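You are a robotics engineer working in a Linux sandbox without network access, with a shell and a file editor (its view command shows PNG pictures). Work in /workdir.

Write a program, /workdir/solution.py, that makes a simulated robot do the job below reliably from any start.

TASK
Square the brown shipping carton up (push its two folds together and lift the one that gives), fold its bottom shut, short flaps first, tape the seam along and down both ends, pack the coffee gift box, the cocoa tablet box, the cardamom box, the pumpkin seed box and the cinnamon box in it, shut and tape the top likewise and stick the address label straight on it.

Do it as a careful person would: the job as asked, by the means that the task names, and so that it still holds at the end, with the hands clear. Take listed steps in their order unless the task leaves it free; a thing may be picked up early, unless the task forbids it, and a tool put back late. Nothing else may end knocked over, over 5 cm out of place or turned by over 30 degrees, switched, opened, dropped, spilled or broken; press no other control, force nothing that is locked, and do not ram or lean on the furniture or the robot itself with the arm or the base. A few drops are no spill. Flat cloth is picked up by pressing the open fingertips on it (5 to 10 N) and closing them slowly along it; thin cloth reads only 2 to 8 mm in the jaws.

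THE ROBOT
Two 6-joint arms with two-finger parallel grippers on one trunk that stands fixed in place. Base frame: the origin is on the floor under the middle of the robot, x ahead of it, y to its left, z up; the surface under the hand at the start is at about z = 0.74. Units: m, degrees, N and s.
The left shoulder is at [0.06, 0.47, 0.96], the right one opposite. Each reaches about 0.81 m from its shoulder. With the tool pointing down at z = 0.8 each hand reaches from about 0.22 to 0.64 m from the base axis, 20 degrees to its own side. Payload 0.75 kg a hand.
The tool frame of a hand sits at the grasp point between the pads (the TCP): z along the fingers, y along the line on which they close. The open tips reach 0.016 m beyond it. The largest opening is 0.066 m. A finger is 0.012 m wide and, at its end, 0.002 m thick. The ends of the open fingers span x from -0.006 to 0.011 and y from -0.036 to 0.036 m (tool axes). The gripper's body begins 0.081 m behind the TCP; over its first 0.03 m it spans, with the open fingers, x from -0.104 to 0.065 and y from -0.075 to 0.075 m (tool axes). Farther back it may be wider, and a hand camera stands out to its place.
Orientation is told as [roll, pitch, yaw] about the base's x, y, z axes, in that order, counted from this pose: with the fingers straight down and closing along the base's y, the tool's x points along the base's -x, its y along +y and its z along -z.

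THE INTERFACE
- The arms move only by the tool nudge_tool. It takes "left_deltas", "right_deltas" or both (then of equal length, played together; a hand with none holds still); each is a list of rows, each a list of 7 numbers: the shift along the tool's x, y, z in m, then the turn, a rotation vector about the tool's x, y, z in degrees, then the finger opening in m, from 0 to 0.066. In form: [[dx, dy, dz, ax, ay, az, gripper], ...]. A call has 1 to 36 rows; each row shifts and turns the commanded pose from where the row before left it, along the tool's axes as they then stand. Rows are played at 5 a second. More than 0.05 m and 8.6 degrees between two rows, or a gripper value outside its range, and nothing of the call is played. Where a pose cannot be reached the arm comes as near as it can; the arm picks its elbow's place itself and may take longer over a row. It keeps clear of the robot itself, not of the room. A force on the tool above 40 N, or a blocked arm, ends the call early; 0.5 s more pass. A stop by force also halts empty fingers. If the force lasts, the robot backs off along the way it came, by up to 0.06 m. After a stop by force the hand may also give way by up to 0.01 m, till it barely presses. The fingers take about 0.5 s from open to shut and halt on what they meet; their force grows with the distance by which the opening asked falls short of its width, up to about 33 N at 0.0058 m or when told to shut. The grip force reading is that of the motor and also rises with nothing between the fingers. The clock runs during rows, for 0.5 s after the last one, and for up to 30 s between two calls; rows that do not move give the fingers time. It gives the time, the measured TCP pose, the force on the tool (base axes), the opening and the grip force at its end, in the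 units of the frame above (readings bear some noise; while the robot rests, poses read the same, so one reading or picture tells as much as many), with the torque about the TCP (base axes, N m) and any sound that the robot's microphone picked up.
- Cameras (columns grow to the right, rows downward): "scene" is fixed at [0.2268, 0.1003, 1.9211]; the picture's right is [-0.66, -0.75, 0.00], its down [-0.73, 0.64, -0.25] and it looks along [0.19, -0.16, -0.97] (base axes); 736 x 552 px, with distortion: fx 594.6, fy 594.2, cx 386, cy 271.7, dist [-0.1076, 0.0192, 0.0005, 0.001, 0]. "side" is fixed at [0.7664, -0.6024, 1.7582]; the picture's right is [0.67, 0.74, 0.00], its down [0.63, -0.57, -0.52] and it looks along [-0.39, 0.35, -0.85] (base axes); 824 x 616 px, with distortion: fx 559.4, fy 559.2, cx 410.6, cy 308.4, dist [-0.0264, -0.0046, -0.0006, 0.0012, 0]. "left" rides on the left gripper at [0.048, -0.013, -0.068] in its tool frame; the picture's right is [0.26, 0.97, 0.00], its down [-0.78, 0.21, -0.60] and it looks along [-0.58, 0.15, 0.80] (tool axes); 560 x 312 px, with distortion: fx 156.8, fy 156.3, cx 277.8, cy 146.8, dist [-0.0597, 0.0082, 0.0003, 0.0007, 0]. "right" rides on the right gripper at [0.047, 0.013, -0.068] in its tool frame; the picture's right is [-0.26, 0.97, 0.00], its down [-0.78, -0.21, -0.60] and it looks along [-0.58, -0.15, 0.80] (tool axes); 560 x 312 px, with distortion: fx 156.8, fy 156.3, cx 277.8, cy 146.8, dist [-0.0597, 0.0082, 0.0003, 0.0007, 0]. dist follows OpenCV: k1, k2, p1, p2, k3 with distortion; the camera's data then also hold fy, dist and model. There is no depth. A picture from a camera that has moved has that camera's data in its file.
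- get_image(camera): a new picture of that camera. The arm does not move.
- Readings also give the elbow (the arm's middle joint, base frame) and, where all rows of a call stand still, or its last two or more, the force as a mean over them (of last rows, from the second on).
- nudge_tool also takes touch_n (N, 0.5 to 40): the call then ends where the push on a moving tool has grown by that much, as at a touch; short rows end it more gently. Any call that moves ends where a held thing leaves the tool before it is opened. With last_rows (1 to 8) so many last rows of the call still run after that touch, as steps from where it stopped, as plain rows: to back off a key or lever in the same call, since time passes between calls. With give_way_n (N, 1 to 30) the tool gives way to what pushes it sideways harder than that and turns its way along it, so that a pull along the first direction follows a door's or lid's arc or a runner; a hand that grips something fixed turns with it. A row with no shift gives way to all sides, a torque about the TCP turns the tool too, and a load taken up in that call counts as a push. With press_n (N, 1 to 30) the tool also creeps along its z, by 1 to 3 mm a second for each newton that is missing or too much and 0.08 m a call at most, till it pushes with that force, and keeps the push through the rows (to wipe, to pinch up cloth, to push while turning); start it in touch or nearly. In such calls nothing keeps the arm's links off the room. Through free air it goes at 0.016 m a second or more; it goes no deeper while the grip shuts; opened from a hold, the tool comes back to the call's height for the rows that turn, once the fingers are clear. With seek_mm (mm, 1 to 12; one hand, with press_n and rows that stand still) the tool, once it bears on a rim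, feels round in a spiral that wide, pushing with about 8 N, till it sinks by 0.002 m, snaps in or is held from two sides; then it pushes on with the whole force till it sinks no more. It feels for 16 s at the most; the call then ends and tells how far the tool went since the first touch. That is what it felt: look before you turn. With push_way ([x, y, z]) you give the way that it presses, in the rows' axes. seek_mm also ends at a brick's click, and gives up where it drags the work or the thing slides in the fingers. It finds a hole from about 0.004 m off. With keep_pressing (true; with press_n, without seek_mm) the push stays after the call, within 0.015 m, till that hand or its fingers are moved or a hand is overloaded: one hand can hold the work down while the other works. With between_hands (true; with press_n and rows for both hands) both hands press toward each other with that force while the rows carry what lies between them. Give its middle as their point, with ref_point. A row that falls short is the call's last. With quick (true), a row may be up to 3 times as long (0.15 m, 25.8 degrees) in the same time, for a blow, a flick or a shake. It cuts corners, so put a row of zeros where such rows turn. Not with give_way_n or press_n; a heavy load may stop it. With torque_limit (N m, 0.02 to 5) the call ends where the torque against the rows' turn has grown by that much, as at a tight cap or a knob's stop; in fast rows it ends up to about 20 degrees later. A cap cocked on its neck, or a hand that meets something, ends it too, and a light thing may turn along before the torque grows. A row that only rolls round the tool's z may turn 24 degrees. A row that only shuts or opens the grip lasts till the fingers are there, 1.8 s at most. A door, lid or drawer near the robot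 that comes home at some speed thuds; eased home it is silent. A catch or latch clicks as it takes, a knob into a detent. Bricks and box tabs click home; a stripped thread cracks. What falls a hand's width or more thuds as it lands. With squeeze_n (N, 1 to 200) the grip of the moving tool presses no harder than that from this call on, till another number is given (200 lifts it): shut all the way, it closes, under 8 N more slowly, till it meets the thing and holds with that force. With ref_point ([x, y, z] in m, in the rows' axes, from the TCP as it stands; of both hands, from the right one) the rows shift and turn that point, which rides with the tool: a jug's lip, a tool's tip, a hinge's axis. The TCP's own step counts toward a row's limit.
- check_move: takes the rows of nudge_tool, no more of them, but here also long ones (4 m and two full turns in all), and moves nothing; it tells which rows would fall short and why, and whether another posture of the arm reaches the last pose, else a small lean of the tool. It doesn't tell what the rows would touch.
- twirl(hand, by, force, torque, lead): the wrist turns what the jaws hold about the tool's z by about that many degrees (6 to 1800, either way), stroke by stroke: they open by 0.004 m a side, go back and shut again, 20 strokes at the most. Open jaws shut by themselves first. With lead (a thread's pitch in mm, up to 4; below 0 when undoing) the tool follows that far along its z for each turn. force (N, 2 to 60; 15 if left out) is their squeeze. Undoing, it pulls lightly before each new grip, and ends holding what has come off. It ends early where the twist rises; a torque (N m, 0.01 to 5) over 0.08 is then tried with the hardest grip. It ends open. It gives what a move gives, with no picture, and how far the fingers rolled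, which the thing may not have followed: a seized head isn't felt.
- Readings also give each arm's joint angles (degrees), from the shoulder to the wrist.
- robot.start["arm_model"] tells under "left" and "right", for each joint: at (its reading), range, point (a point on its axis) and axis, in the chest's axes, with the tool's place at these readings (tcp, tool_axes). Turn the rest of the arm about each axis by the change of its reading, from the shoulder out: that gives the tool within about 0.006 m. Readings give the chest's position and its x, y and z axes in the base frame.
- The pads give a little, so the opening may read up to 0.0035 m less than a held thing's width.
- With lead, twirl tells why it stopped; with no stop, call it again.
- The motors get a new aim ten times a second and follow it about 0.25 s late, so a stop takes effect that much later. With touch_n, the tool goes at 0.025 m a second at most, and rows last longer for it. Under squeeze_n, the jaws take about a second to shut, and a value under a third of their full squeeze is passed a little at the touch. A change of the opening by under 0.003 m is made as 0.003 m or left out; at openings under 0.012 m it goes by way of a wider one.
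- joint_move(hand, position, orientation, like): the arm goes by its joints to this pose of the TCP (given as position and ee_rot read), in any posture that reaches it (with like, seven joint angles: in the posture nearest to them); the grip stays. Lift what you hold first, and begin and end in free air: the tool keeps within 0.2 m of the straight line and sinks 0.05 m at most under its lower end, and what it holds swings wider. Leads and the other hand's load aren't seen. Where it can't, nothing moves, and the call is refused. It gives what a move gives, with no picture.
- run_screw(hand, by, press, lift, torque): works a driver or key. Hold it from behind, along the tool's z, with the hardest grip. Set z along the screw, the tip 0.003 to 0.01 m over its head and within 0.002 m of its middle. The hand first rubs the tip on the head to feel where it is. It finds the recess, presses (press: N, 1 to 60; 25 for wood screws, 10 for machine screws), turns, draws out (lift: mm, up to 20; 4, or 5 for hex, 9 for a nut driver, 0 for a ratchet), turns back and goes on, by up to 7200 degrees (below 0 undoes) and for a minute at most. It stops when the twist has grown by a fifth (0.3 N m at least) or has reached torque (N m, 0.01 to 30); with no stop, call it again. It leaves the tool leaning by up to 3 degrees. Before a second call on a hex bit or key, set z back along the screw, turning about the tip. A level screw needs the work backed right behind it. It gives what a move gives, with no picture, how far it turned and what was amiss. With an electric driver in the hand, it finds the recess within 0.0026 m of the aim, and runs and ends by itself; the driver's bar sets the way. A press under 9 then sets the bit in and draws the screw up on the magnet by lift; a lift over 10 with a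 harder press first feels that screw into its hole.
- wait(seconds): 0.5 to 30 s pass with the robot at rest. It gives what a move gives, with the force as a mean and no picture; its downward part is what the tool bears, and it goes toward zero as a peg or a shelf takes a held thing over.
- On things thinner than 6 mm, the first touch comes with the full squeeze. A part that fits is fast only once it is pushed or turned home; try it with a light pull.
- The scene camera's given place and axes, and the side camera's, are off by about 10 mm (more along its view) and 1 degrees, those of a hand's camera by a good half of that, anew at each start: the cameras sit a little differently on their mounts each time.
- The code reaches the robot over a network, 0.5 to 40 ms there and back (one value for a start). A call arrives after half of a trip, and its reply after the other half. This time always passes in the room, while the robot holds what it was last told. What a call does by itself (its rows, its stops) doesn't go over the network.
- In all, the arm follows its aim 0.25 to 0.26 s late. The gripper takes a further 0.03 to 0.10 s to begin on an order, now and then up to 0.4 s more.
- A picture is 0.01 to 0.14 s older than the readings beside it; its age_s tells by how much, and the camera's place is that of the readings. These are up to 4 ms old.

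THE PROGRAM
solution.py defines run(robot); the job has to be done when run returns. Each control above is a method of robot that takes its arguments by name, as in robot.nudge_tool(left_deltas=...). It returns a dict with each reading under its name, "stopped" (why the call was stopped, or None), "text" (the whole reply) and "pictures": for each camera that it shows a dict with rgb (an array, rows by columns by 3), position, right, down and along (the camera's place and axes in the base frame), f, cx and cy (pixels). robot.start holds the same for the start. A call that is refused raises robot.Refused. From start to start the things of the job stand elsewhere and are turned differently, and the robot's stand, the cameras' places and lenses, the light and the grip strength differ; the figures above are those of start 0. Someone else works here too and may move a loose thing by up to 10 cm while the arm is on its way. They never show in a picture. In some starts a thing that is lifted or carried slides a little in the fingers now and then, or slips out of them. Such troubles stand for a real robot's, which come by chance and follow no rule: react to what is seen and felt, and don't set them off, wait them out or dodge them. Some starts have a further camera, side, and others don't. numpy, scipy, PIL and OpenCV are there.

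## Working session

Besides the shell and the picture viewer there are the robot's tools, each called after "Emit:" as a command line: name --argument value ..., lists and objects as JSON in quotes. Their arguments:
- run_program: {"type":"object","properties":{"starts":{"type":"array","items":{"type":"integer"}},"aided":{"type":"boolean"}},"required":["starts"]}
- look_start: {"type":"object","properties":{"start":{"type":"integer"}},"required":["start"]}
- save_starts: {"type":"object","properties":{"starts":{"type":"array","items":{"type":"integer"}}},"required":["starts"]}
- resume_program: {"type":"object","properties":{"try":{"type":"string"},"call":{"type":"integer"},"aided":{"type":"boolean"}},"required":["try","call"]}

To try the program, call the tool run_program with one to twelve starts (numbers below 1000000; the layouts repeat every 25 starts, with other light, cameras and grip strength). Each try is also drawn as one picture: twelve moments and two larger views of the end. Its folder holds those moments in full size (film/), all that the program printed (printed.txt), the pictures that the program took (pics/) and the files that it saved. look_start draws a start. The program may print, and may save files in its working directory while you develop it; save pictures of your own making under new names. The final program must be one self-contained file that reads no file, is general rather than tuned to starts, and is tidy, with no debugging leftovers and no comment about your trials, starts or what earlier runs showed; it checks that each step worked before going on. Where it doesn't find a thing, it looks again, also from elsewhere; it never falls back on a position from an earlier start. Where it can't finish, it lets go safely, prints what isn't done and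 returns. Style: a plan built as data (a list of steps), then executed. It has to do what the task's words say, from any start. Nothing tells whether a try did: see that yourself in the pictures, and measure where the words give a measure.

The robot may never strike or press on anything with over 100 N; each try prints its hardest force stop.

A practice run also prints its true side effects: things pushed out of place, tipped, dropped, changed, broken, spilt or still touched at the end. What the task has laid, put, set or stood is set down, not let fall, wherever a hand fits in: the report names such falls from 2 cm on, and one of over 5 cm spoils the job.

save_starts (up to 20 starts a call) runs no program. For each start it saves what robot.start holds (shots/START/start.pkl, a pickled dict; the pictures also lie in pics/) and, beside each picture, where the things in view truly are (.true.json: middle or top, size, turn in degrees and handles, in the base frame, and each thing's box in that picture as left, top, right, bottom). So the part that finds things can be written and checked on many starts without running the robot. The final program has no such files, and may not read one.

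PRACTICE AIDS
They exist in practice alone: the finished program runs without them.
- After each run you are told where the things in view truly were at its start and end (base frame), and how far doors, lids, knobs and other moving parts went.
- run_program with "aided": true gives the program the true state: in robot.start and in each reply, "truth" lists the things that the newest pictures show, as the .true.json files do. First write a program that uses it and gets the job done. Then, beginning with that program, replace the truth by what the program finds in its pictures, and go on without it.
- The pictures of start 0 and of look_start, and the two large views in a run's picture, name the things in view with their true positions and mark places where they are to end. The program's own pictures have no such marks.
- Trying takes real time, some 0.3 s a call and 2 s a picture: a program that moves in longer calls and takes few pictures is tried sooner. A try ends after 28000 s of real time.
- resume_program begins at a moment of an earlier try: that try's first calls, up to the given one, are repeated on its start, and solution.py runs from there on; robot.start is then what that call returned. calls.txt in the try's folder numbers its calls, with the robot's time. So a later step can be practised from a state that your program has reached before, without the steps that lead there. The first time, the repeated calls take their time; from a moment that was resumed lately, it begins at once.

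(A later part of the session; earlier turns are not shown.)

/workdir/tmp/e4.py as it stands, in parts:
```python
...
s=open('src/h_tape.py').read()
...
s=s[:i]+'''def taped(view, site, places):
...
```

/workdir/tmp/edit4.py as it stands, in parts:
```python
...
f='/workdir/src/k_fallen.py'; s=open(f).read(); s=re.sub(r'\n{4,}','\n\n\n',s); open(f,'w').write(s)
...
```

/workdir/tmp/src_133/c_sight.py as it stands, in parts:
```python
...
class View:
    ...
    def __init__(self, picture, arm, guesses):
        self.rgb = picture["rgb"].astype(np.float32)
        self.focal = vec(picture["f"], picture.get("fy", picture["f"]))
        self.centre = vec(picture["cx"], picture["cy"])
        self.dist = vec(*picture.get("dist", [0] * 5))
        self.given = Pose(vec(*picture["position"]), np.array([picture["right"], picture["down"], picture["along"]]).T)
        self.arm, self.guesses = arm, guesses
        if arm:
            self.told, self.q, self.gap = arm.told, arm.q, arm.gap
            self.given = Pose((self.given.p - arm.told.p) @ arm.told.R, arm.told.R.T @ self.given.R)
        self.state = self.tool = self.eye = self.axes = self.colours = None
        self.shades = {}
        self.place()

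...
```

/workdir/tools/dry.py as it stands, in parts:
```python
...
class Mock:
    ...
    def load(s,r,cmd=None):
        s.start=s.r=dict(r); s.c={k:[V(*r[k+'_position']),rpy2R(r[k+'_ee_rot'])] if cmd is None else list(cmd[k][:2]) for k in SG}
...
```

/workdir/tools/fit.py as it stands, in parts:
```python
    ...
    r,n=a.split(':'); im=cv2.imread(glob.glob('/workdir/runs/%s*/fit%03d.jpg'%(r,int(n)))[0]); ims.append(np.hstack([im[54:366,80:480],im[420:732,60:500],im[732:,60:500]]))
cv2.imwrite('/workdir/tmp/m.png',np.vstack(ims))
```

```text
truly, at the start (base frame, m): coffee gift box middle [0.415, 0.403, 0.76], turned 98.0 degrees; brown shipping carton inside top [0.475, -0.035, 0.828], turned -90.0 degrees; cocoa tablet box middle [0.387, 0.152, 0.758], turned -13.0 degrees; cardamom box middle [0.532, 0.147, 0.755], turned -8.0 degrees; pumpkin seed box middle [0.389, -0.602, 0.756], turned -172.0 degrees; cinnamon box middle [0.543, -0.609, 0.754], turned -14.0 degrees; address label middle [0.63, 0.21, 0.815], turned -90.0 degrees; brown shipping carton back bottom flap middle [0.426, -0.205, 0.752], turned to 0.0 degrees (shut 90.0, open 0.0); brown shipping carton front bottom flap middle [0.426, -0.035, 0.742], turned to 0.0 degrees (shut 90.0, open 0.0); brown shipping carton right bottom flap middle [0.43, -0.24, 0.745], turned to -0.0 degrees (shut 90.0, open 0.0); brown shipping carton left bottom flap middle [0.43, 0.0, 0.749], turned to 0.0 degrees (shut 90.0, open 0.0); brown shipping carton back wall middle [0.52, -0.205, 0.752], turned to 178.0 degrees (shut 90.0, open 0.0); brown shipping carton right wall middle [0.52, -0.24, 0.745], turned to 2.0 degrees (shut 90.0, open 0.0); brown shipping carton left wall middle [0.52, 0.0, 0.749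], turned to 2.0 degrees (shut 90.0, open 0.0); brown shipping carton back top flap middle [0.614, -0.205, 0.752], turned to 0.0 degrees (shut 90.0, open 0.0); brown shipping carton right top flap middle [0.61, -0.24, 0.745], turned to -0.0 degrees (shut 90.0, open 0.0)
truly, at the end (base frame, m): brown shipping carton middle [0.396, -0.151, 0.792], turned 157.0 degrees; coffee gift box middle [0.465, -0.141, 0.767], turned -112.0 degrees; brown shipping carton inside top [0.43, -0.071, 0.748], turned 157.0 degrees; cocoa tablet box middle [0.36, -0.097, 0.765], turned -112.0 degrees; cardamom box middle [0.406, -0.021, 0.762], turned 66.0 degrees; pumpkin seed box middle [0.499, -0.056, 0.763], turned 64.0 degrees; cinnamon box middle [0.495, -0.069, 0.793], turned 67.0 degrees; address label middle [0.451, -0.037, 0.845], turned -113.0 degrees
truly, parts that move: brown shipping carton back bottom flap turns from 90 (shut) to 0 (open) degrees: 0 at the start, -5 to 90.3 on the way, 90 at the end; brown shipping carton front bottom flap turns from 90 (shut) to 0 (open) degrees: 0 at the start, -1 to 90.3 on the way, 90 at the end; brown shipping carton right bottom flap turns from 90 (shut) to 0 (open) degrees: -0 at the start, -0 to 172 on the way, 89.8 at the end; brown shipping carton left bottom flap turns from 90 (shut) to 0 (open) degrees: 0 at the start, -3.7 to 170.9 on the way, 89.8 at the end; brown shipping carton back wall turns from 90 (shut) to 0 (open) degrees: 178 at the start, 45 to 178 on the way, 87.9 at the end; brown shipping carton right wall turns from 90 (shut) to 0 (open) degrees: 2 at the start, 2 to 135 on the way, 92.1 at the end; brown shipping carton left wall turns from 90 (shut) to 0 (open) degrees: 2 at the start, 2 to 135 on the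 way, 92.1 at the end; brown shipping carton back top flap turns from 90 (shut) to 0 (open) degrees: 0 at the start, -0.4 to 90.3 on the way, 90.3 at the end
The carton is packed, taped and labelled.

start 5008: the program ran to its end; ended at 1160 s after 481 calls; force stops 0; side effects: none; picture: runs/134_start5008/film.png
truly, at the start (base frame, m): coffee gift box middle [0.609, 0.448, 0.76], turned -27.0 degrees; brown shipping carton inside top [0.418, 0.056, 0.828], turned -90.0 degrees; cocoa tablet box middle [0.535, 0.278, 0.758], turned -173.0 degrees; cardamom box middle [0.383, 0.437, 0.755], turned 128.0 degrees; pumpkin seed box middle [0.417, -0.57, 0.756], turned -89.0 degrees; cinnamon box middle [0.648, -0.45, 0.754], turned -68.0 degrees; address label middle [0.647, 0.285, 0.815], turned -72.0 degrees; brown shipping carton left bottom flap middle [0.373, 0.091, 0.749], turned to 0.0 degrees (shut 90.0, open 0.0); brown shipping carton left wall middle [0.463, 0.091, 0.749], turned to 2.0 degrees (shut 90.0, open 0.0); brown shipping carton back bottom flap middle [0.368, -0.114, 0.752], turned to 0.0 degrees (shut 90.0, open 0.0); brown shipping carton front bottom flap middle [0.369, 0.056, 0.742], turned to 0.0 degrees (shut 90.0, open 0.0); brown shipping carton right bottom flap middle [0.372, -0.149, 0.745], turned to -0.0 degrees (shut 90.0, open 0.0); brown shipping carton left top flap middle [0.553, 0.091, 0.749], turned to 0.0 degrees (shut 90.0, open 0.0); brown shipping carton back wall middle [0.462, -0.114, 0.752], turned to 178.0 degrees (shut 90.0, open 0.0); brown shipping carton right wall middle [0.462, -0.149, 0.745], turned to 2.0 degrees (shut 90.0, open 0.0); brown shipping carton front top flap middle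 [0.557, 0.055, 0.742], turned to 0.0 degrees (shut 90.0, open 0.0)
truly, at the end (base frame, m): brown shipping carton middle [0.392, -0.142, 0.792], turned 159.0 degrees; coffee gift box middle [0.462, -0.127, 0.767], turned -114.0 degrees; brown shipping carton inside top [0.424, -0.061, 0.748], turned 159.0 degrees; cocoa tablet box middle [0.358, -0.082, 0.765], turned -111.0 degrees; cardamom box middle [0.4, -0.007, 0.762], turned 69.0 degrees; pumpkin seed box middle [0.493, -0.039, 0.763], turned 69.0 degrees; cinnamon box middle [0.488, -0.052, 0.793], turned -109.0 degrees; address label middle [0.443, -0.025, 0.845], turned -111.0 degrees
truly, parts that move: brown shipping carton left bottom flap turns from 90 (shut) to 0 (open) degrees: 0 at the start, -1.6 to 172 on the way, 89.8 at the end; brown shipping carton left wall turns from 90 (shut) to 0 (open) degrees: 2 at the start, 2 to 135 on the way, 92 at the end; brown shipping carton back bottom flap turns from 90 (shut) to 0 (open) degrees: 0 at the start, -5.9 to 90.4 on the way, 90 at the end; brown shipping carton front bottom flap turns from 90 (shut) to 0 (open) degrees: 0 at the start, -1.3 to 90.3 on the way, 90 at the end; brown shipping carton right bottom flap turns from 90 (shut) to 0 (open) degrees: -0 at the start, -0.9 to 172 on the way, 89.8 at the end; brown shipping carton left top flap turns from 90 (shut) to 0 (open) degrees: 0 at the start, -1.2 to 105.5 on the way, 90 at the end; brown shipping carton back wall turns from 90 (shut) to 0 (open) degrees: 178 at the start, 45 to 178 on the way, 88 at the end; brown shipping carton right wall turns from 90 (shut) to 0 (open) degrees: 2 at the start, 2 to 135 on the way, 92 at the end
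The carton is packed, taped and labelled.

start 5009: the program ran to its end; ended at 1194 s after 488 calls; force stops 0; side effects: none; picture: runs/134_start5009/film.png
truly, at the start (base frame, m): coffee gift box middle [0.457, 0.217, 0.76], turned -97.0 degrees; brown shipping carton inside top [0.451, 0.034, 0.828], turned -86.0 degrees; cocoa tablet box middle [0.35, 0.36, 0.758], turned -121.0 degrees; cardamom box middle [0.465, 0.361, 0.755], turned -113.0 degrees; pumpkin seed box middle [0.416, -0.477, 0.756], turned 152.0 degrees; cinnamon box middle [0.621, -0.513, 0.754], turned -39.0 degrees; address label middle [0.582, 0.353, 0.815], turned -72.0 degrees; brown shipping carton back bottom flap middle [0.413, -0.138, 0.752], turned to 0.0 degrees (shut 90.0, open 0.0); brown shipping carton left bottom flap middle [0.404, 0.066, 0.749], turned to 0.0 degrees (shut 90.0, open 0.0); brown shipping carton right bottom flap middle [0.419, -0.173, 0.745], turned to -0.0 degrees (shut 90.0, open 0.0); brown shipping carton left wall middle [0.494, 0.072, 0.749], turned to 2.0 degrees (shut 90.0, open 0.0); brown shipping carton front bottom flap middle [0.402, 0.031, 0.742], turned to 0.0 degrees (shut 90.0, open 0.0); brown shipping carton back wall middle [0.507, -0.132, 0.752], turned to 178.0 degrees (shut 90.0, open 0.0); brown shipping carton right wall middle [0.509, -0.168, 0.745], turned to 2.0 degrees (shut 90.0, open 0.0); brown shipping carton left top flap middle [0.584, 0.078, 0.749], turned to 0.0 degrees (shut 90.0, open 0.0); brown shipping carton front top flap middle [0.59, 0.043, 0.742], turned to 0.0 degrees (shut 90.0, open 0.0)
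truly, at the end (base frame, m): brown shipping carton middle [0.404, -0.143, 0.792], turned 159.0 degrees; coffee gift box middle [0.475, -0.13, 0.767], turned -107.0 degrees; brown shipping carton inside top [0.435, -0.062, 0.748], turned 159.0 degrees; cocoa tablet box middle [0.371, -0.084, 0.765], turned -109.0 degrees; cardamom box middle [0.411, -0.005, 0.762], turned -109.0 degrees; pumpkin seed box middle [0.5, -0.046, 0.763], turned -109.0 degrees; cinnamon box middle [0.498, -0.052, 0.793], turned -107.0 degrees; address label middle [0.455, -0.026, 0.845], turned -111.0 degrees
truly, parts that move: brown shipping carton back bottom flap turns from 90 (shut) to 0 (open) degrees: 0 at the start, -4.4 to 90.3 on the way, 90 at the end; brown shipping carton left bottom flap turns from 90 (shut) to 0 (open) degrees: 0 at the start, -0.6 to 172 on the way, 89.7 at the end; brown shipping carton right bottom flap turns from 90 (shut) to 0 (open) degrees: -0 at the start, -0 to 172 on the way, 89.8 at the end; brown shipping carton left wall turns from 90 (shut) to 0 (open) degrees: 2 at the start, 2 to 135 on the way, 92 at the end; brown shipping carton front bottom flap turns from 90 (shut) to 0 (open) degrees: 0 at the start, -1.6 to 90.3 on the way, 90 at the end; brown shipping carton back wall turns from 90 (shut) to 0 (open) degrees: 178 at the start, 45 to 178 on the way, 88 at the end; brown shipping carton right wall turns from 90 (shut) to 0 (open) degrees: 2 at the start, 2 to 135 on the way, 92 at the end; brown shipping carton left top flap turns from 90 (shut) to 0 (open) degrees: 0 at the start, -1.3 to 106.7 on the way, 89.8 at the end
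The carton is packed, taped and labelled.

start 5021: the program ran to its end; ended at 1161 s after 464 calls; force stops 0; side effects: none; picture: runs/134_start5021/film.png
truly, at the start (base frame, m): coffee gift box middle [0.366, 0.616, 0.76], turned 128.0 degrees; brown shipping carton inside top [0.425, 0.165, 0.828], turned -90.0 degrees; cocoa tablet box middle [0.543, 0.53, 0.758], turned 120.0 degrees; cardamom box middle [0.441, 0.321, 0.755], turned -99.0 degrees; pumpkin seed box middle [0.384, -0.411, 0.756], turned -163.0 degrees; cinnamon box middle [0.597, -0.351, 0.754], turned 107.0 degrees; address label middle [0.58, 0.41, 0.815], turned -90.0 degrees; brown shipping carton back bottom flap middle [0.376, -0.005, 0.752], turned to 0.0 degrees (shut 90.0, open 0.0); brown shipping carton right bottom flap middle [0.38, -0.04, 0.745], turned to -0.0 degrees (shut 90.0, open 0.0); brown shipping carton back wall middle [0.47, -0.005, 0.752], turned to 178.0 degrees (shut 90.0, open 0.0); brown shipping carton front bottom flap middle [0.376, 0.165, 0.742], turned to 0.0 degrees (shut 90.0, open 0.0); brown shipping carton right wall middle [0.47, -0.04, 0.745], turned to 2.0 degrees (shut 90.0, open 0.0); brown shipping carton left bottom flap middle [0.38, 0.2, 0.749], turned to 0.0 degrees (shut 90.0, open 0.0); brown shipping carton left wall middle [0.47, 0.2, 0.749], turned to 2.0 degrees (shut 90.0, open 0.0); brown shipping carton back top flap middle [0.564, -0.005, 0.752], turned to 0.0 degrees (shut 90.0, open 0.0); brown shipping carton right top flap middle [0.56, -0.04, 0.745], turned to -0.0 degrees (shut 90.0, open 0.0)
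truly, at the end (base frame, m): brown shipping carton middle [0.391, -0.117, 0.792], turned 159.0 degrees; coffee gift box middle [0.457, -0.106, 0.767], turned -108.0 degrees; brown shipping carton inside top [0.422, -0.036, 0.748], turned 159.0 degrees; cocoa tablet box middle [0.353, -0.058, 0.765], turned 71.0 degrees; cardamom box middle [0.398, 0.018, 0.762], turned -111.0 degrees; pumpkin seed box middle [0.489, -0.017, 0.763], turned 69.0 degrees; cinnamon box middle [0.486, -0.029, 0.793], turned 72.0 degrees; address label middle [0.438, 0.001, 0.845], turned -111.0 degrees
truly, parts that move: brown shipping carton back bottom flap turns from 90 (shut) to 0 (open) degrees: 0 at the start, -4.2 to 90.3 on the way, 90 at the end; brown shipping carton right bottom flap turns from 90 (shut) to 0 (open) degrees: -0 at the start, -0.3 to 172 on the way, 89.7 at the end; brown shipping carton back wall turns from 90 (shut) to 0 (open) degrees: 178 at the start, 45 to 178 on the way, 88 at the end; brown shipping carton front bottom flap turns from 90 (shut) to 0 (open) degrees: 0 at the start, -1.1 to 90.3 on the way, 90 at the end; brown shipping carton right wall turns from 90 (shut) to 0 (open) degrees: 2 at the start, 2 to 135 on the way, 92 at the end; brown shipping carton left bottom flap turns from 90 (shut) to 0 (open) degrees: 0 at the start, -0.6 to 172 on the way, 89.7 at the end; brown shipping carton left wall turns from 90 (shut) to 0 (open) degrees: 2 at the start, 2 to 135 on the way, 92 at the end; brown shipping carton back top flap turns from 90 (shut) to 0 (open) degrees: 0 at the start, -0.2 to 90.3 on the way, 90.3 at the end
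The carton is packed, taped and labelled.

start 5024: the program ran to its end; ended at 1125 s after 470 calls; force stops 0; side effects: none; picture: runs/134_start5024/film.png
truly, at the start (base frame, m): brown shipping carton middle [0.47, 0.165, 0.742], turned -90.0 degrees; coffee gift box middle [0.361, 0.523, 0.76], turned 86.0 degrees; brown shipping carton inside top [0.425, 0.165, 0.828], turned -90.0 degrees; cocoa tablet box middle [0.346, 0.417, 0.758], turned 104.0 degrees; cardamom box middle [0.471, 0.377, 0.755], turned 26.0 degrees; pumpkin seed box middle [0.446, -0.381, 0.756], turned -139.0 degrees; cinnamon box middle [0.549, -0.369, 0.754], turned -143.0 degrees; address label middle [0.58, 0.41, 0.815], turned -90.0 degrees; brown shipping carton back bottom flap middle [0.376, -0.005, 0.752], turned to 0.0 degrees (shut 90.0, open 0.0); brown shipping carton right bottom flap middle [0.38, -0.04, 0.745], turned to -0.0 degrees (shut 90.0, open 0.0); brown shipping carton back wall middle [0.47, -0.005, 0.752], turned to 178.0 degrees (shut 90.0, open 0.0); brown shipping carton right wall middle [0.47, -0.04, 0.745], turned to 2.0 degrees (shut 90.0, open 0.0); brown shipping carton front bottom flap middle [0.376, 0.165, 0.742], turned to 0.0 degrees (shut 90.0, open 0.0); brown shipping carton left bottom flap middle [0.38, 0.2, 0.749], turned to 0.0 degrees (shut 90.0, open 0.0); label feeder middle [0.606, 0.41, 0.777], turned -90.0 degrees; brown shipping carton back top flap middle [0.564, -0.005, 0.752], turned to 0.0 degrees (shut 90.0, open 0.0)
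truly, at the end (base frame, m): brown shipping carton middle [0.372, -0.105, 0.792], turned 156.0 degrees; coffee gift box middle [0.444, -0.095, 0.767], turned -113.0 degrees; brown shipping carton inside top [0.407, -0.026, 0.748], turned 156.0 degrees; cocoa tablet box middle [0.339, -0.042, 0.765], turned 67.0 degrees; cardamom box middle [0.386, 0.032, 0.762], turned -114.0 degrees; pumpkin seed box middle [0.478, -0.007, 0.763], turned -115.0 degrees; cinnamon box middle [0.471, -0.017, 0.793], turned -112.0 degrees; address label middle [0.426, 0.011, 0.845], turned -113.0 degrees
truly, parts that move: brown shipping carton back bottom flap turns from 90 (shut) to 0 (open) degrees: 0 at the start, -5.1 to 90.4 on the way, 90 at the end; brown shipping carton right bottom flap turns from 90 (shut) to 0 (open) degrees: -0 at the start, -0.2 to 172 on the way, 89.7 at the end; brown shipping carton back wall turns from 90 (shut) to 0 (open) degrees: 178 at the start, 45 to 178 on the way, 88.1 at the end; brown shipping carton right wall turns from 90 (shut) to 0 (open) degrees: 2 at the start, 2 to 135 on the way, 91.9 at the end; brown shipping carton front bottom flap turns from 90 (shut) to 0 (open) degrees: 0 at the start, -1 to 90.3 on the way, 90 at the end; brown shipping carton left bottom flap turns from 90 (shut) to 0 (open) degrees: 0 at the start, -1.1 to 172 on the way, 89.7 at the end; brown shipping carton back top flap turns from 90 (shut) to 0 (open) degrees: 0 at the start, -1.6 to 90.3 on the way, 90.3 at the end; brown shipping carton left top flap turns from 90 (shut) to 0 (open) degrees: 0 at the start, -1.3 to 110.5 on the way, 90 at the end
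The carton is packed, taped and labelled.
```

View /workdir/runs/134_start5002/film.png

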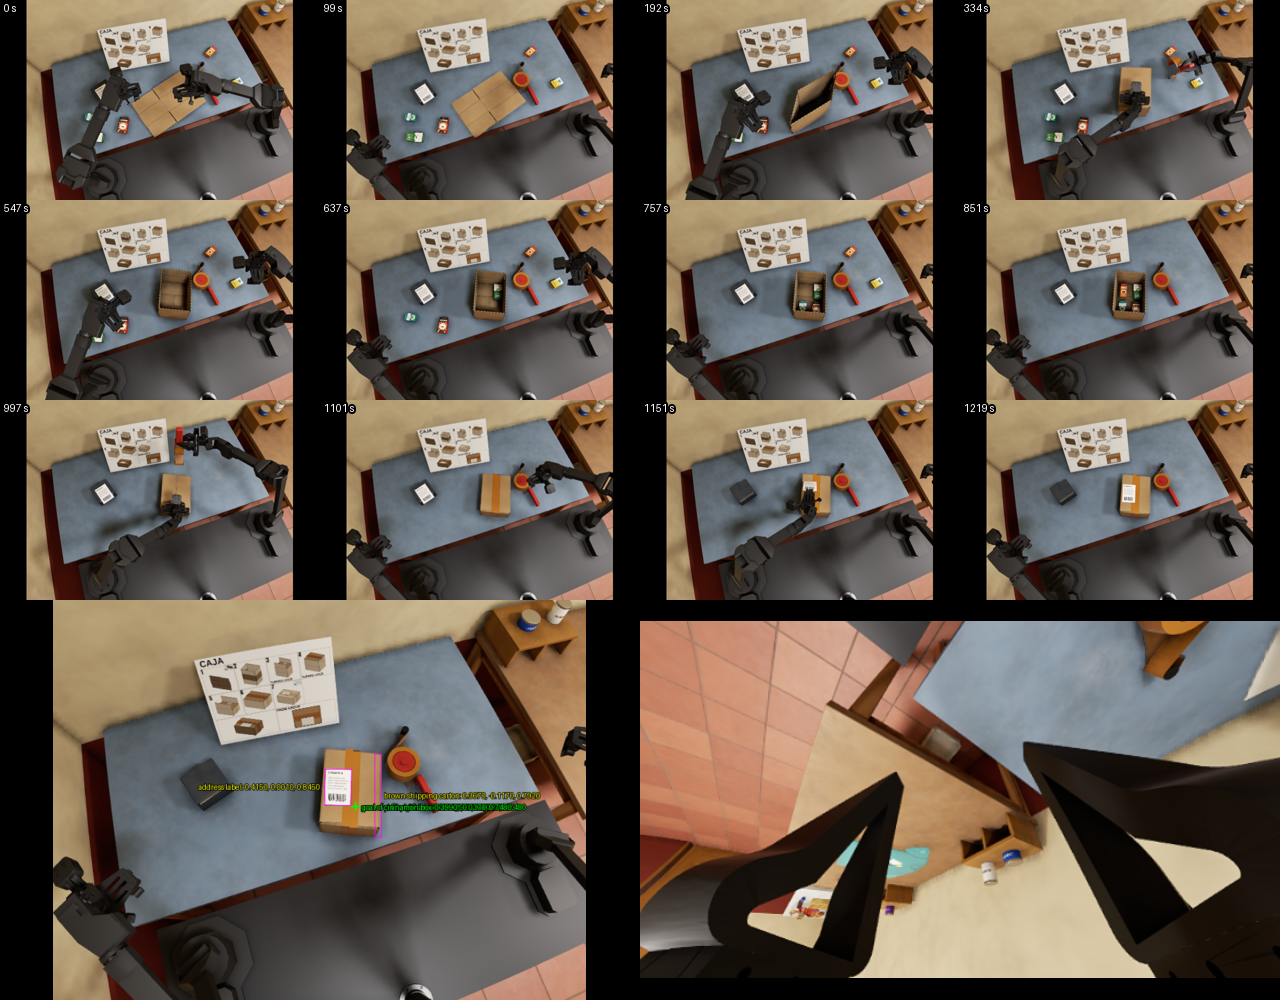

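```bash
cd /workdir && ls runs/134_start5002 runs/134_start5002/film && ls runs/134_start5002/pics | grep png | tr '\n' ' ' && cat runs/134_start5002/printed.txt
```

```text
runs/134_start5002:
calls.txt
film
film.png
pics
printed.txt
solution.py

runs/134_start5002/film:
00_0s.png
01_99s.png
02_192s.png
03_334s.png
04_547s.png
05_637s.png
06_757s.png
07_851s.png
08_997s.png
09_1101s.png
10_1151s.png
11_1219s.png
000_left.png 000_right.png 000_scene.png 000_side.png 005_scene.png 008_left.png 010_left.png 013_left.png 015_left.png 018_left.png 020_left.png 024_right.png 027_right.png 029_right.png 032_right.png 035_right.png 037_right.png 040_scene.png 054_scene.png 055_left.png 056_right.png 074_scene.png 075_left.png 076_right.png 089_scene.png 090_left.png 091_right.png 105_scene.png 106_left.png 107_right.png 123_scene.png 124_left.png 125_right.png 137_scene.png 138_left.png 139_right.png 152_scene.png 154_scene.png 156_right.png 176_scene.png 177_left.png 183_scene.png 184_left.png 197_scene.png 224_scene.png 226_left.png 227_right.png 241_scene.png 242_left.png 243_right.png 255_scene.png 256_left.png 257_right.png 268_scene.png 269_left.png 270_right.png 272_scene.png 276_left.png 279_scene.png 281_left.png 297_scene.png 299_scene.png 303_left.png 318_scene.png 320_scene.png 323_left.png 338_scene.png 339_left.png 340_right.png 343_scene.png 345_left.png 356_scene.png 358_scene.png 362_right.png 376_scene.png 378_scene.png 382_right.png 398_scene.png 409_scene.png 410_left.png 411_right.png 427_scene.png 439_scene.png 441_scene.png 445_right.png 463_scene.png 464_left.png 470_scene.png 471_left.png 484_scene.png 506_scene.png 508_left.png 509_right.png 512_scene.png 516_left.png 528_scene.png 554_scene.png Trouble: the cardamom box is not between the fingers
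The carton is packed, taped and labelled.
```

```bash
cd /workdir && cat > tools/ends.py <<'EOF'
"""ends.py RUN first last: tape close-ups (bottom near/far, top near/far), the packed carton and the last scene picture of each try"""
import sys,glob,os,re,json,cv2,numpy as np
runs=sorted(glob.glob('/workdir/runs/%s_start*'%sys.argv[1]))[int(sys.argv[2]):int(sys.argv[3])]
rows=[]
for r in runs:
    P={(int(f[:3]) if f[3]=='_' else int(f[:4]),f.split('_')[1][:-4]) for f in os.listdir(r+'/pics') if f.endswith('.png')}
    im=lambda n,c:cv2.imread('%s/pics/%03d_%s.png'%(r,n,c))
    checks=[n for n,c in sorted(P) if c=='left' and (n+1,'right') in P and (n-1,'scene') not in P and any((n-k,'scene') in P for k in (2,3,4)) and n>100]
    def crop(n,c):
        x=im(n,c); return cv2.resize(x[0:230,130:430],(300,230))
    def top(n,half=0.17):
        j=json.load(open('%s/pics/%03d_scene.json'%(r,n))); x=im(n,'scene'); d=np.array([.42,-.04,.82])-j['position']; z=d@j['along']
        u,v=j['cx']+j['f']*(d@j['right'])/z,j['cy']+j['f']*(d@j['down'])/z; k=j['f']*half/z
        return cv2.warpAffine(x,np.array([[115/k,0,115-u*115/k],[0,115/k,115-v*115/k]]),(230,230),flags=cv2.INTER_CUBIC)
    last=max(n for n,c in P if c=='scene')
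    use=[checks[0],checks[-1]] if checks else []
    row=[crop(n+k,c) for n in use for k,c in ((0,'left'),(1,'right'))]
    row+= [np.zeros((230,300,3),np.uint8)]*(4-len(row))+[top(last)]
    row=np.hstack(row); cv2.putText(row,r[-4:]+' '+str(checks),(4,16),0,.55,(255,255,255),2); rows.append(row)
cv2.imwrite('/workdir/tmp/m.png',np.vstack(rows))
EOF
python tools/ends.py 134 0 6 && cp tmp/m.png tmp/m1.png && python tools/ends.py 134 6 12 && cp tmp/m.png tmp/m2.png
```

```text
(no output)
```

View /workdir/tmp/m1.png

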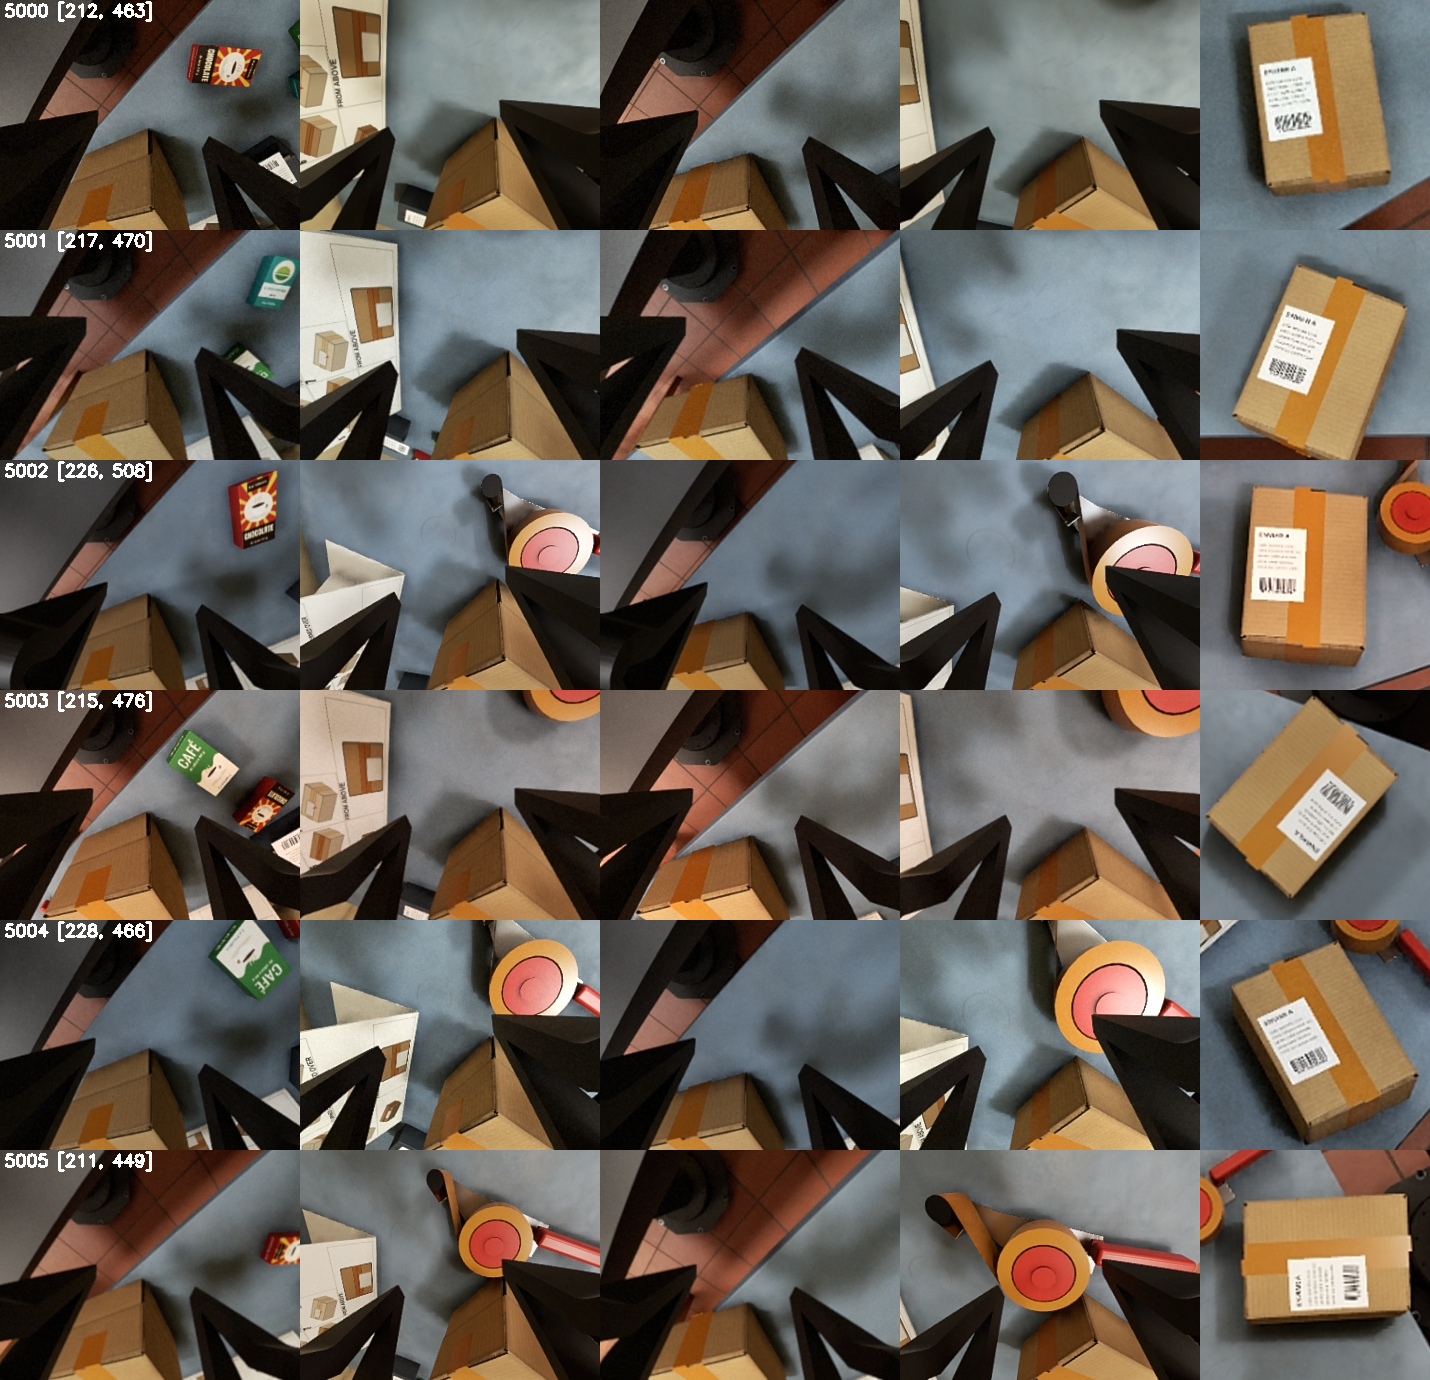

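View /workdir/tmp/m2.png

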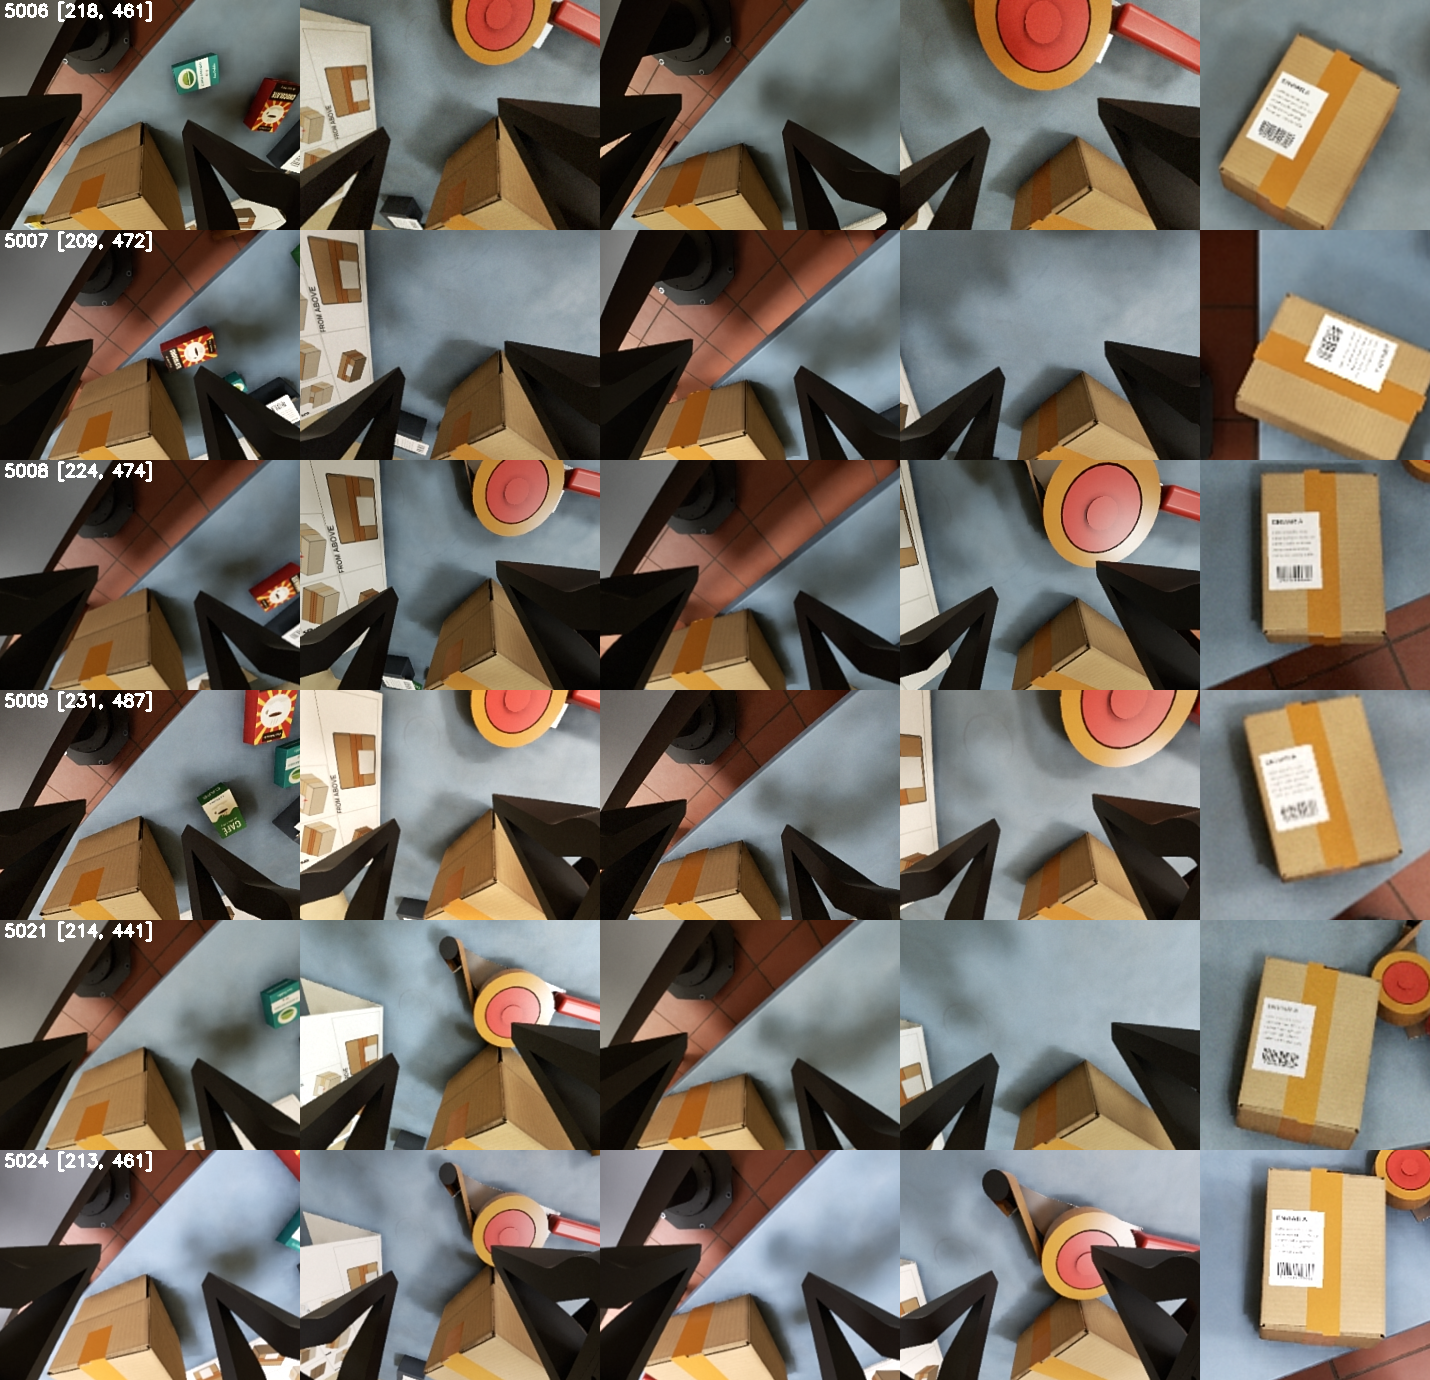

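Emit:
run_program --starts '[5010,5011,5012,5013,5014,5015,5016,5017,5018,5019,5020,5022]'

```text
start 5010: the program ran to its end; ended at 1104 s after 472 calls; force stops 0; side effects: none; picture: runs/135_start5010/film.png
truly, at the start (base frame, m): coffee gift box middle [0.365, 0.181, 0.76], turned -94.0 degrees; brown shipping carton inside top [0.425, 0.015, 0.828], turned -90.0 degrees; cocoa tablet box middle [0.34, 0.333, 0.758], turned -121.0 degrees; cardamom box middle [0.456, 0.371, 0.755], turned -172.0 degrees; pumpkin seed box middle [0.327, -0.562, 0.756], turned -43.0 degrees; cinnamon box middle [0.535, -0.588, 0.754], turned 99.0 degrees; address label middle [0.58, 0.26, 0.815], turned -90.0 degrees; brown shipping carton back bottom flap middle [0.376, -0.155, 0.752], turned to 0.0 degrees (shut 90.0, open 0.0); brown shipping carton right bottom flap middle [0.38, -0.19, 0.745], turned to -0.0 degrees (shut 90.0, open 0.0); brown shipping carton back wall middle [0.47, -0.155, 0.752], turned to 178.0 degrees (shut 90.0, open 0.0); brown shipping carton front bottom flap middle [0.376, 0.015, 0.742], turned to 0.0 degrees (shut 90.0, open 0.0); brown shipping carton right wall middle [0.47, -0.19, 0.745], turned to 2.0 degrees (shut 90.0, open 0.0); brown shipping carton left bottom flap middle [0.38, 0.05, 0.749], turned to 0.0 degrees (shut 90.0, open 0.0); brown shipping carton left wall middle [0.47, 0.05, 0.749], turned to 2.0 degrees (shut 90.0, open 0.0); brown shipping carton back top flap middle [0.564, -0.155, 0.752], turned to 0.0 degrees (shut 90.0, open 0.0); brown shipping carton right top flap middle [0.56, -0.19, 0.745], turned to -0.0 degrees (shut 90.0, open 0.0)
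truly, at the end (base frame, m): brown shipping carton middle [0.392, -0.134, 0.792], turned 156.0 degrees; coffee gift box middle [0.463, -0.123, 0.767], turned 69.0 degrees; brown shipping carton inside top [0.426, -0.054, 0.748], turned 156.0 degrees; cocoa tablet box middle [0.361, -0.075, 0.765], turned -115.0 degrees; cardamom box middle [0.405, 0.004, 0.762], turned -114.0 degrees; pumpkin seed box middle [0.494, -0.034, 0.763], turned 66.0 degrees; cinnamon box middle [0.496, -0.048, 0.793], turned 74.0 degrees; address label middle [0.444, -0.018, 0.845], turned -114.0 degrees
truly, parts that move: brown shipping carton back bottom flap turns from 90 (shut) to 0 (open) degrees: 0 at the start, -4.6 to 90.3 on the way, 90 at the end; brown shipping carton right bottom flap turns from 90 (shut) to 0 (open) degrees: -0 at the start, -0.8 to 172 on the way, 89.8 at the end; brown shipping carton back wall turns from 90 (shut) to 0 (open) degrees: 178 at the start, 45 to 178 on the way, 88 at the end; brown shipping carton front bottom flap turns from 90 (shut) to 0 (open) degrees: 0 at the start, -1.6 to 90.3 on the way, 90 at the end; brown shipping carton right wall turns from 90 (shut) to 0 (open) degrees: 2 at the start, 2 to 135 on the way, 92 at the end; brown shipping carton left bottom flap turns from 90 (shut) to 0 (open) degrees: 0 at the start, -1.4 to 172 on the way, 89.7 at the end; brown shipping carton left wall turns from 90 (shut) to 0 (open) degrees: 2 at the start, 2 to 135 on the way, 92 at the end; brown shipping carton back top flap turns from 90 (shut) to 0 (open) degrees: 0 at the start, -1.6 to 90.3 on the way, 90.3 at the end
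The carton is packed, taped and labelled.

start 5011: the program ran to its end; ended at 1298 s after 551 calls; force stops 1, the hardest at 40 N; side effects: none; picture: runs/135_start5011/film.png
truly, at the start (base frame, m): brown shipping carton middle [0.347, 0.177, 0.742], turned -88.0 degrees; coffee gift box middle [0.41, 0.563, 0.76], turned 61.0 degrees; brown shipping carton inside top [0.303, 0.176, 0.828], turned -88.0 degrees; cocoa tablet box middle [0.394, 0.373, 0.758], turned -125.0 degrees; cardamom box middle [0.296, 0.504, 0.755], turned -51.0 degrees; pumpkin seed box middle [0.347, -0.315, 0.756], turned 26.0 degrees; cinnamon box middle [0.487, -0.362, 0.754], turned -65.0 degrees; address label middle [0.62, 0.387, 0.815], turned -88.0 degrees; brown shipping carton left wall middle [0.346, 0.212, 0.749], turned to 2.0 degrees (shut 90.0, open 0.0); brown shipping carton left bottom flap middle [0.256, 0.209, 0.749], turned to 0.0 degrees (shut 90.0, open 0.0); brown shipping carton left top flap middle [0.436, 0.216, 0.749], turned to 0.0 degrees (shut 90.0, open 0.0); brown shipping carton front bottom flap middle [0.254, 0.174, 0.742], turned to 0.0 degrees (shut 90.0, open 0.0); red tape gun middle [0.458, -0.19, 0.769], turned 0.0 degrees; brown shipping carton front top flap middle [0.441, 0.181, 0.742], turned to 0.0 degrees (shut 90.0, open 0.0); label feeder middle [0.646, 0.388, 0.777], turned -88.0 degrees
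truly, at the end (base frame, m): brown shipping carton middle [0.376, -0.086, 0.792], turned 161.0 degrees; coffee gift box middle [0.446, -0.072, 0.767], turned -105.0 degrees; brown shipping carton inside top [0.404, -0.004, 0.748], turned 161.0 degrees; cocoa tablet box middle [0.337, -0.028, 0.765], turned -109.0 degrees; cardamom box middle [0.38, 0.051, 0.762], turned -108.0 degrees; pumpkin seed box middle [0.473, 0.017, 0.763], turned -108.0 degrees; cinnamon box middle [0.467, 0.011, 0.793], turned 73.0 degrees; address label middle [0.419, 0.03, 0.845], turned -109.0 degrees
truly, parts that move: brown shipping carton left wall turns from 90 (shut) to 0 (open) degrees: 2 at the start, 2 to 135 on the way, 92 at the end; brown shipping carton left bottom flap turns from 90 (shut) to 0 (open) degrees: 0 at the start, -1.7 to 172 on the way, 89.7 at the end; brown shipping carton left top flap turns from 90 (shut) to 0 (open) degrees: 0 at the start, -1.3 to 107.3 on the way, 90 at the end; brown shipping carton front bottom flap turns from 90 (shut) to 0 (open) degrees: 0 at the start, -2.2 to 90.3 on the way, 90 at the end; brown shipping carton front top flap turns from 90 (shut) to 0 (open) degrees: 0 at the start, -5.8 to 90.3 on the way, 90.1 at the end; brown shipping carton back top flap turns from 90 (shut) to 0 (open) degrees: 0 at the start, -1.4 to 90.3 on the way, 90.3 at the end; brown shipping carton right top flap turns from 90 (shut) to 0 (open) degrees: -0 at the start, -0 to 112.4 on the way, 90 at the end; brown shipping carton back wall turns from 90 (shut) to 0 (open) degrees: 178 at the start, 45 to 178 on the way, 88 at the end
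Trouble: the tape has not caught on the carton
The carton is packed, taped and labelled.

start 5012: the program ran to its end; ended at 1121 s after 477 calls; force stops 0; side effects: none; picture: runs/135_start5012/film.png
truly, at the start (base frame, m): coffee gift box middle [0.357, 0.344, 0.76], turned 16.0 degrees; brown shipping carton inside top [0.425, 0.165, 0.828], turned -90.0 degrees; cocoa tablet box middle [0.371, 0.611, 0.758], turned 53.0 degrees; cardamom box middle [0.412, 0.487, 0.755], turned -128.0 degrees; pumpkin seed box middle [0.323, -0.393, 0.756], turned -79.0 degrees; cinnamon box middle [0.589, -0.378, 0.754], turned -156.0 degrees; address label middle [0.58, 0.41, 0.815], turned -90.0 degrees; brown shipping carton back bottom flap middle [0.376, -0.005, 0.752], turned to 0.0 degrees (shut 90.0, open 0.0); brown shipping carton right bottom flap middle [0.38, -0.04, 0.745], turned to -0.0 degrees (shut 90.0, open 0.0); brown shipping carton back wall middle [0.47, -0.005, 0.752], turned to 178.0 degrees (shut 90.0, open 0.0); brown shipping carton front bottom flap middle [0.376, 0.165, 0.742], turned to 0.0 degrees (shut 90.0, open 0.0); brown shipping carton right wall middle [0.47, -0.04, 0.745], turned to 2.0 degrees (shut 90.0, open 0.0); brown shipping carton left bottom flap middle [0.38, 0.2, 0.749], turned to 0.0 degrees (shut 90.0, open 0.0); brown shipping carton left wall middle [0.47, 0.2, 0.749], turned to 2.0 degrees (shut 90.0, open 0.0); brown shipping carton back top flap middle [0.564, -0.005, 0.752], turned to 0.0 degrees (shut 90.0, open 0.0); label feeder middle [0.606, 0.41, 0.777], turned -90.0 degrees
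truly, at the end (base frame, m): brown shipping carton middle [0.376, -0.117, 0.792], turned 158.0 degrees; coffee gift box middle [0.446, -0.101, 0.767], turned -110.0 degrees; brown shipping carton inside top [0.409, -0.036, 0.748], turned 158.0 degrees; cocoa tablet box middle [0.342, -0.057, 0.765], turned 72.0 degrees; cardamom box middle [0.388, 0.022, 0.762], turned -112.0 degrees; pumpkin seed box middle [0.478, -0.013, 0.763], turned 66.0 degrees; cinnamon box middle [0.476, -0.022, 0.793], turned -112.0 degrees; address label middle [0.428, 0.001, 0.845], turned -112.0 degrees
truly, parts that move: brown shipping carton back bottom flap turns from 90 (shut) to 0 (open) degrees: 0 at the start, -6.8 to 90.4 on the way, 90 at the end; brown shipping carton right bottom flap turns from 90 (shut) to 0 (open) degrees: -0 at the start, -0.3 to 172 on the way, 89.7 at the end; brown shipping carton back wall turns from 90 (shut) to 0 (open) degrees: 178 at the start, 45 to 178 on the way, 88 at the end; brown shipping carton front bottom flap turns from 90 (shut) to 0 (open) degrees: 0 at the start, -1.3 to 90.3 on the way, 90 at the end; brown shipping carton right wall turns from 90 (shut) to 0 (open) degrees: 2 at the start, 2 to 135 on the way, 92 at the end; brown shipping carton left bottom flap turns from 90 (shut) to 0 (open) degrees: 0 at the start, -1 to 172 on the way, 89.7 at the end; brown shipping carton left wall turns from 90 (shut) to 0 (open) degrees: 2 at the start, 2 to 135 on the way, 92 at the end; brown shipping carton back top flap turns from 90 (shut) to 0 (open) degrees: 0 at the start, -1.8 to 90.3 on the way, 90.3 at the end
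Trouble: the cocoa tablet box is not between the fingers
The carton is packed, taped and labelled.

start 5013: the program ran to its end; ended at 1148 s after 490 calls; force stops 0; side effects: cocoa tablet box was let fall 2 cm into its place; picture: runs/135_start5013/film.png
truly, at the start (base frame, m): brown shipping carton middle [0.43, -0.029, 0.742], turned -109.0 degrees; coffee gift box middle [0.339, 0.268, 0.76], turned 8.0 degrees; brown shipping carton inside top [0.388, -0.015, 0.828], turned -109.0 degrees; cocoa tablet box middle [0.626, 0.339, 0.758], turned -89.0 degrees; cardamom box middle [0.311, 0.385, 0.755], turned -66.0 degrees; pumpkin seed box middle [0.418, -0.528, 0.756], turned -98.0 degrees; cinnamon box middle [0.363, -0.645, 0.754], turned -11.0 degrees; address label middle [0.499, 0.223, 0.815], turned -98.0 degrees; brown shipping carton back bottom flap middle [0.286, -0.16, 0.752], turned to 0.0 degrees (shut 90.0, open 0.0); brown shipping carton back wall middle [0.375, -0.19, 0.752], turned to 178.0 degrees (shut 90.0, open 0.0); brown shipping carton front bottom flap middle [0.341, 0.001, 0.742], turned to 0.0 degrees (shut 90.0, open 0.0); brown shipping carton left bottom flap middle [0.356, 0.033, 0.749], turned to 0.0 degrees (shut 90.0, open 0.0); brown shipping carton back top flap middle [0.464, -0.221, 0.752], turned to 0.0 degrees (shut 90.0, open 0.0); brown shipping carton left wall middle [0.441, 0.004, 0.749], turned to 2.0 degrees (shut 90.0, open 0.0); label feeder middle [0.525, 0.219, 0.777], turned -98.0 degrees; brown shipping carton front top flap middle [0.519, -0.06, 0.742], turned to 0.0 degrees (shut 90.0, open 0.0)
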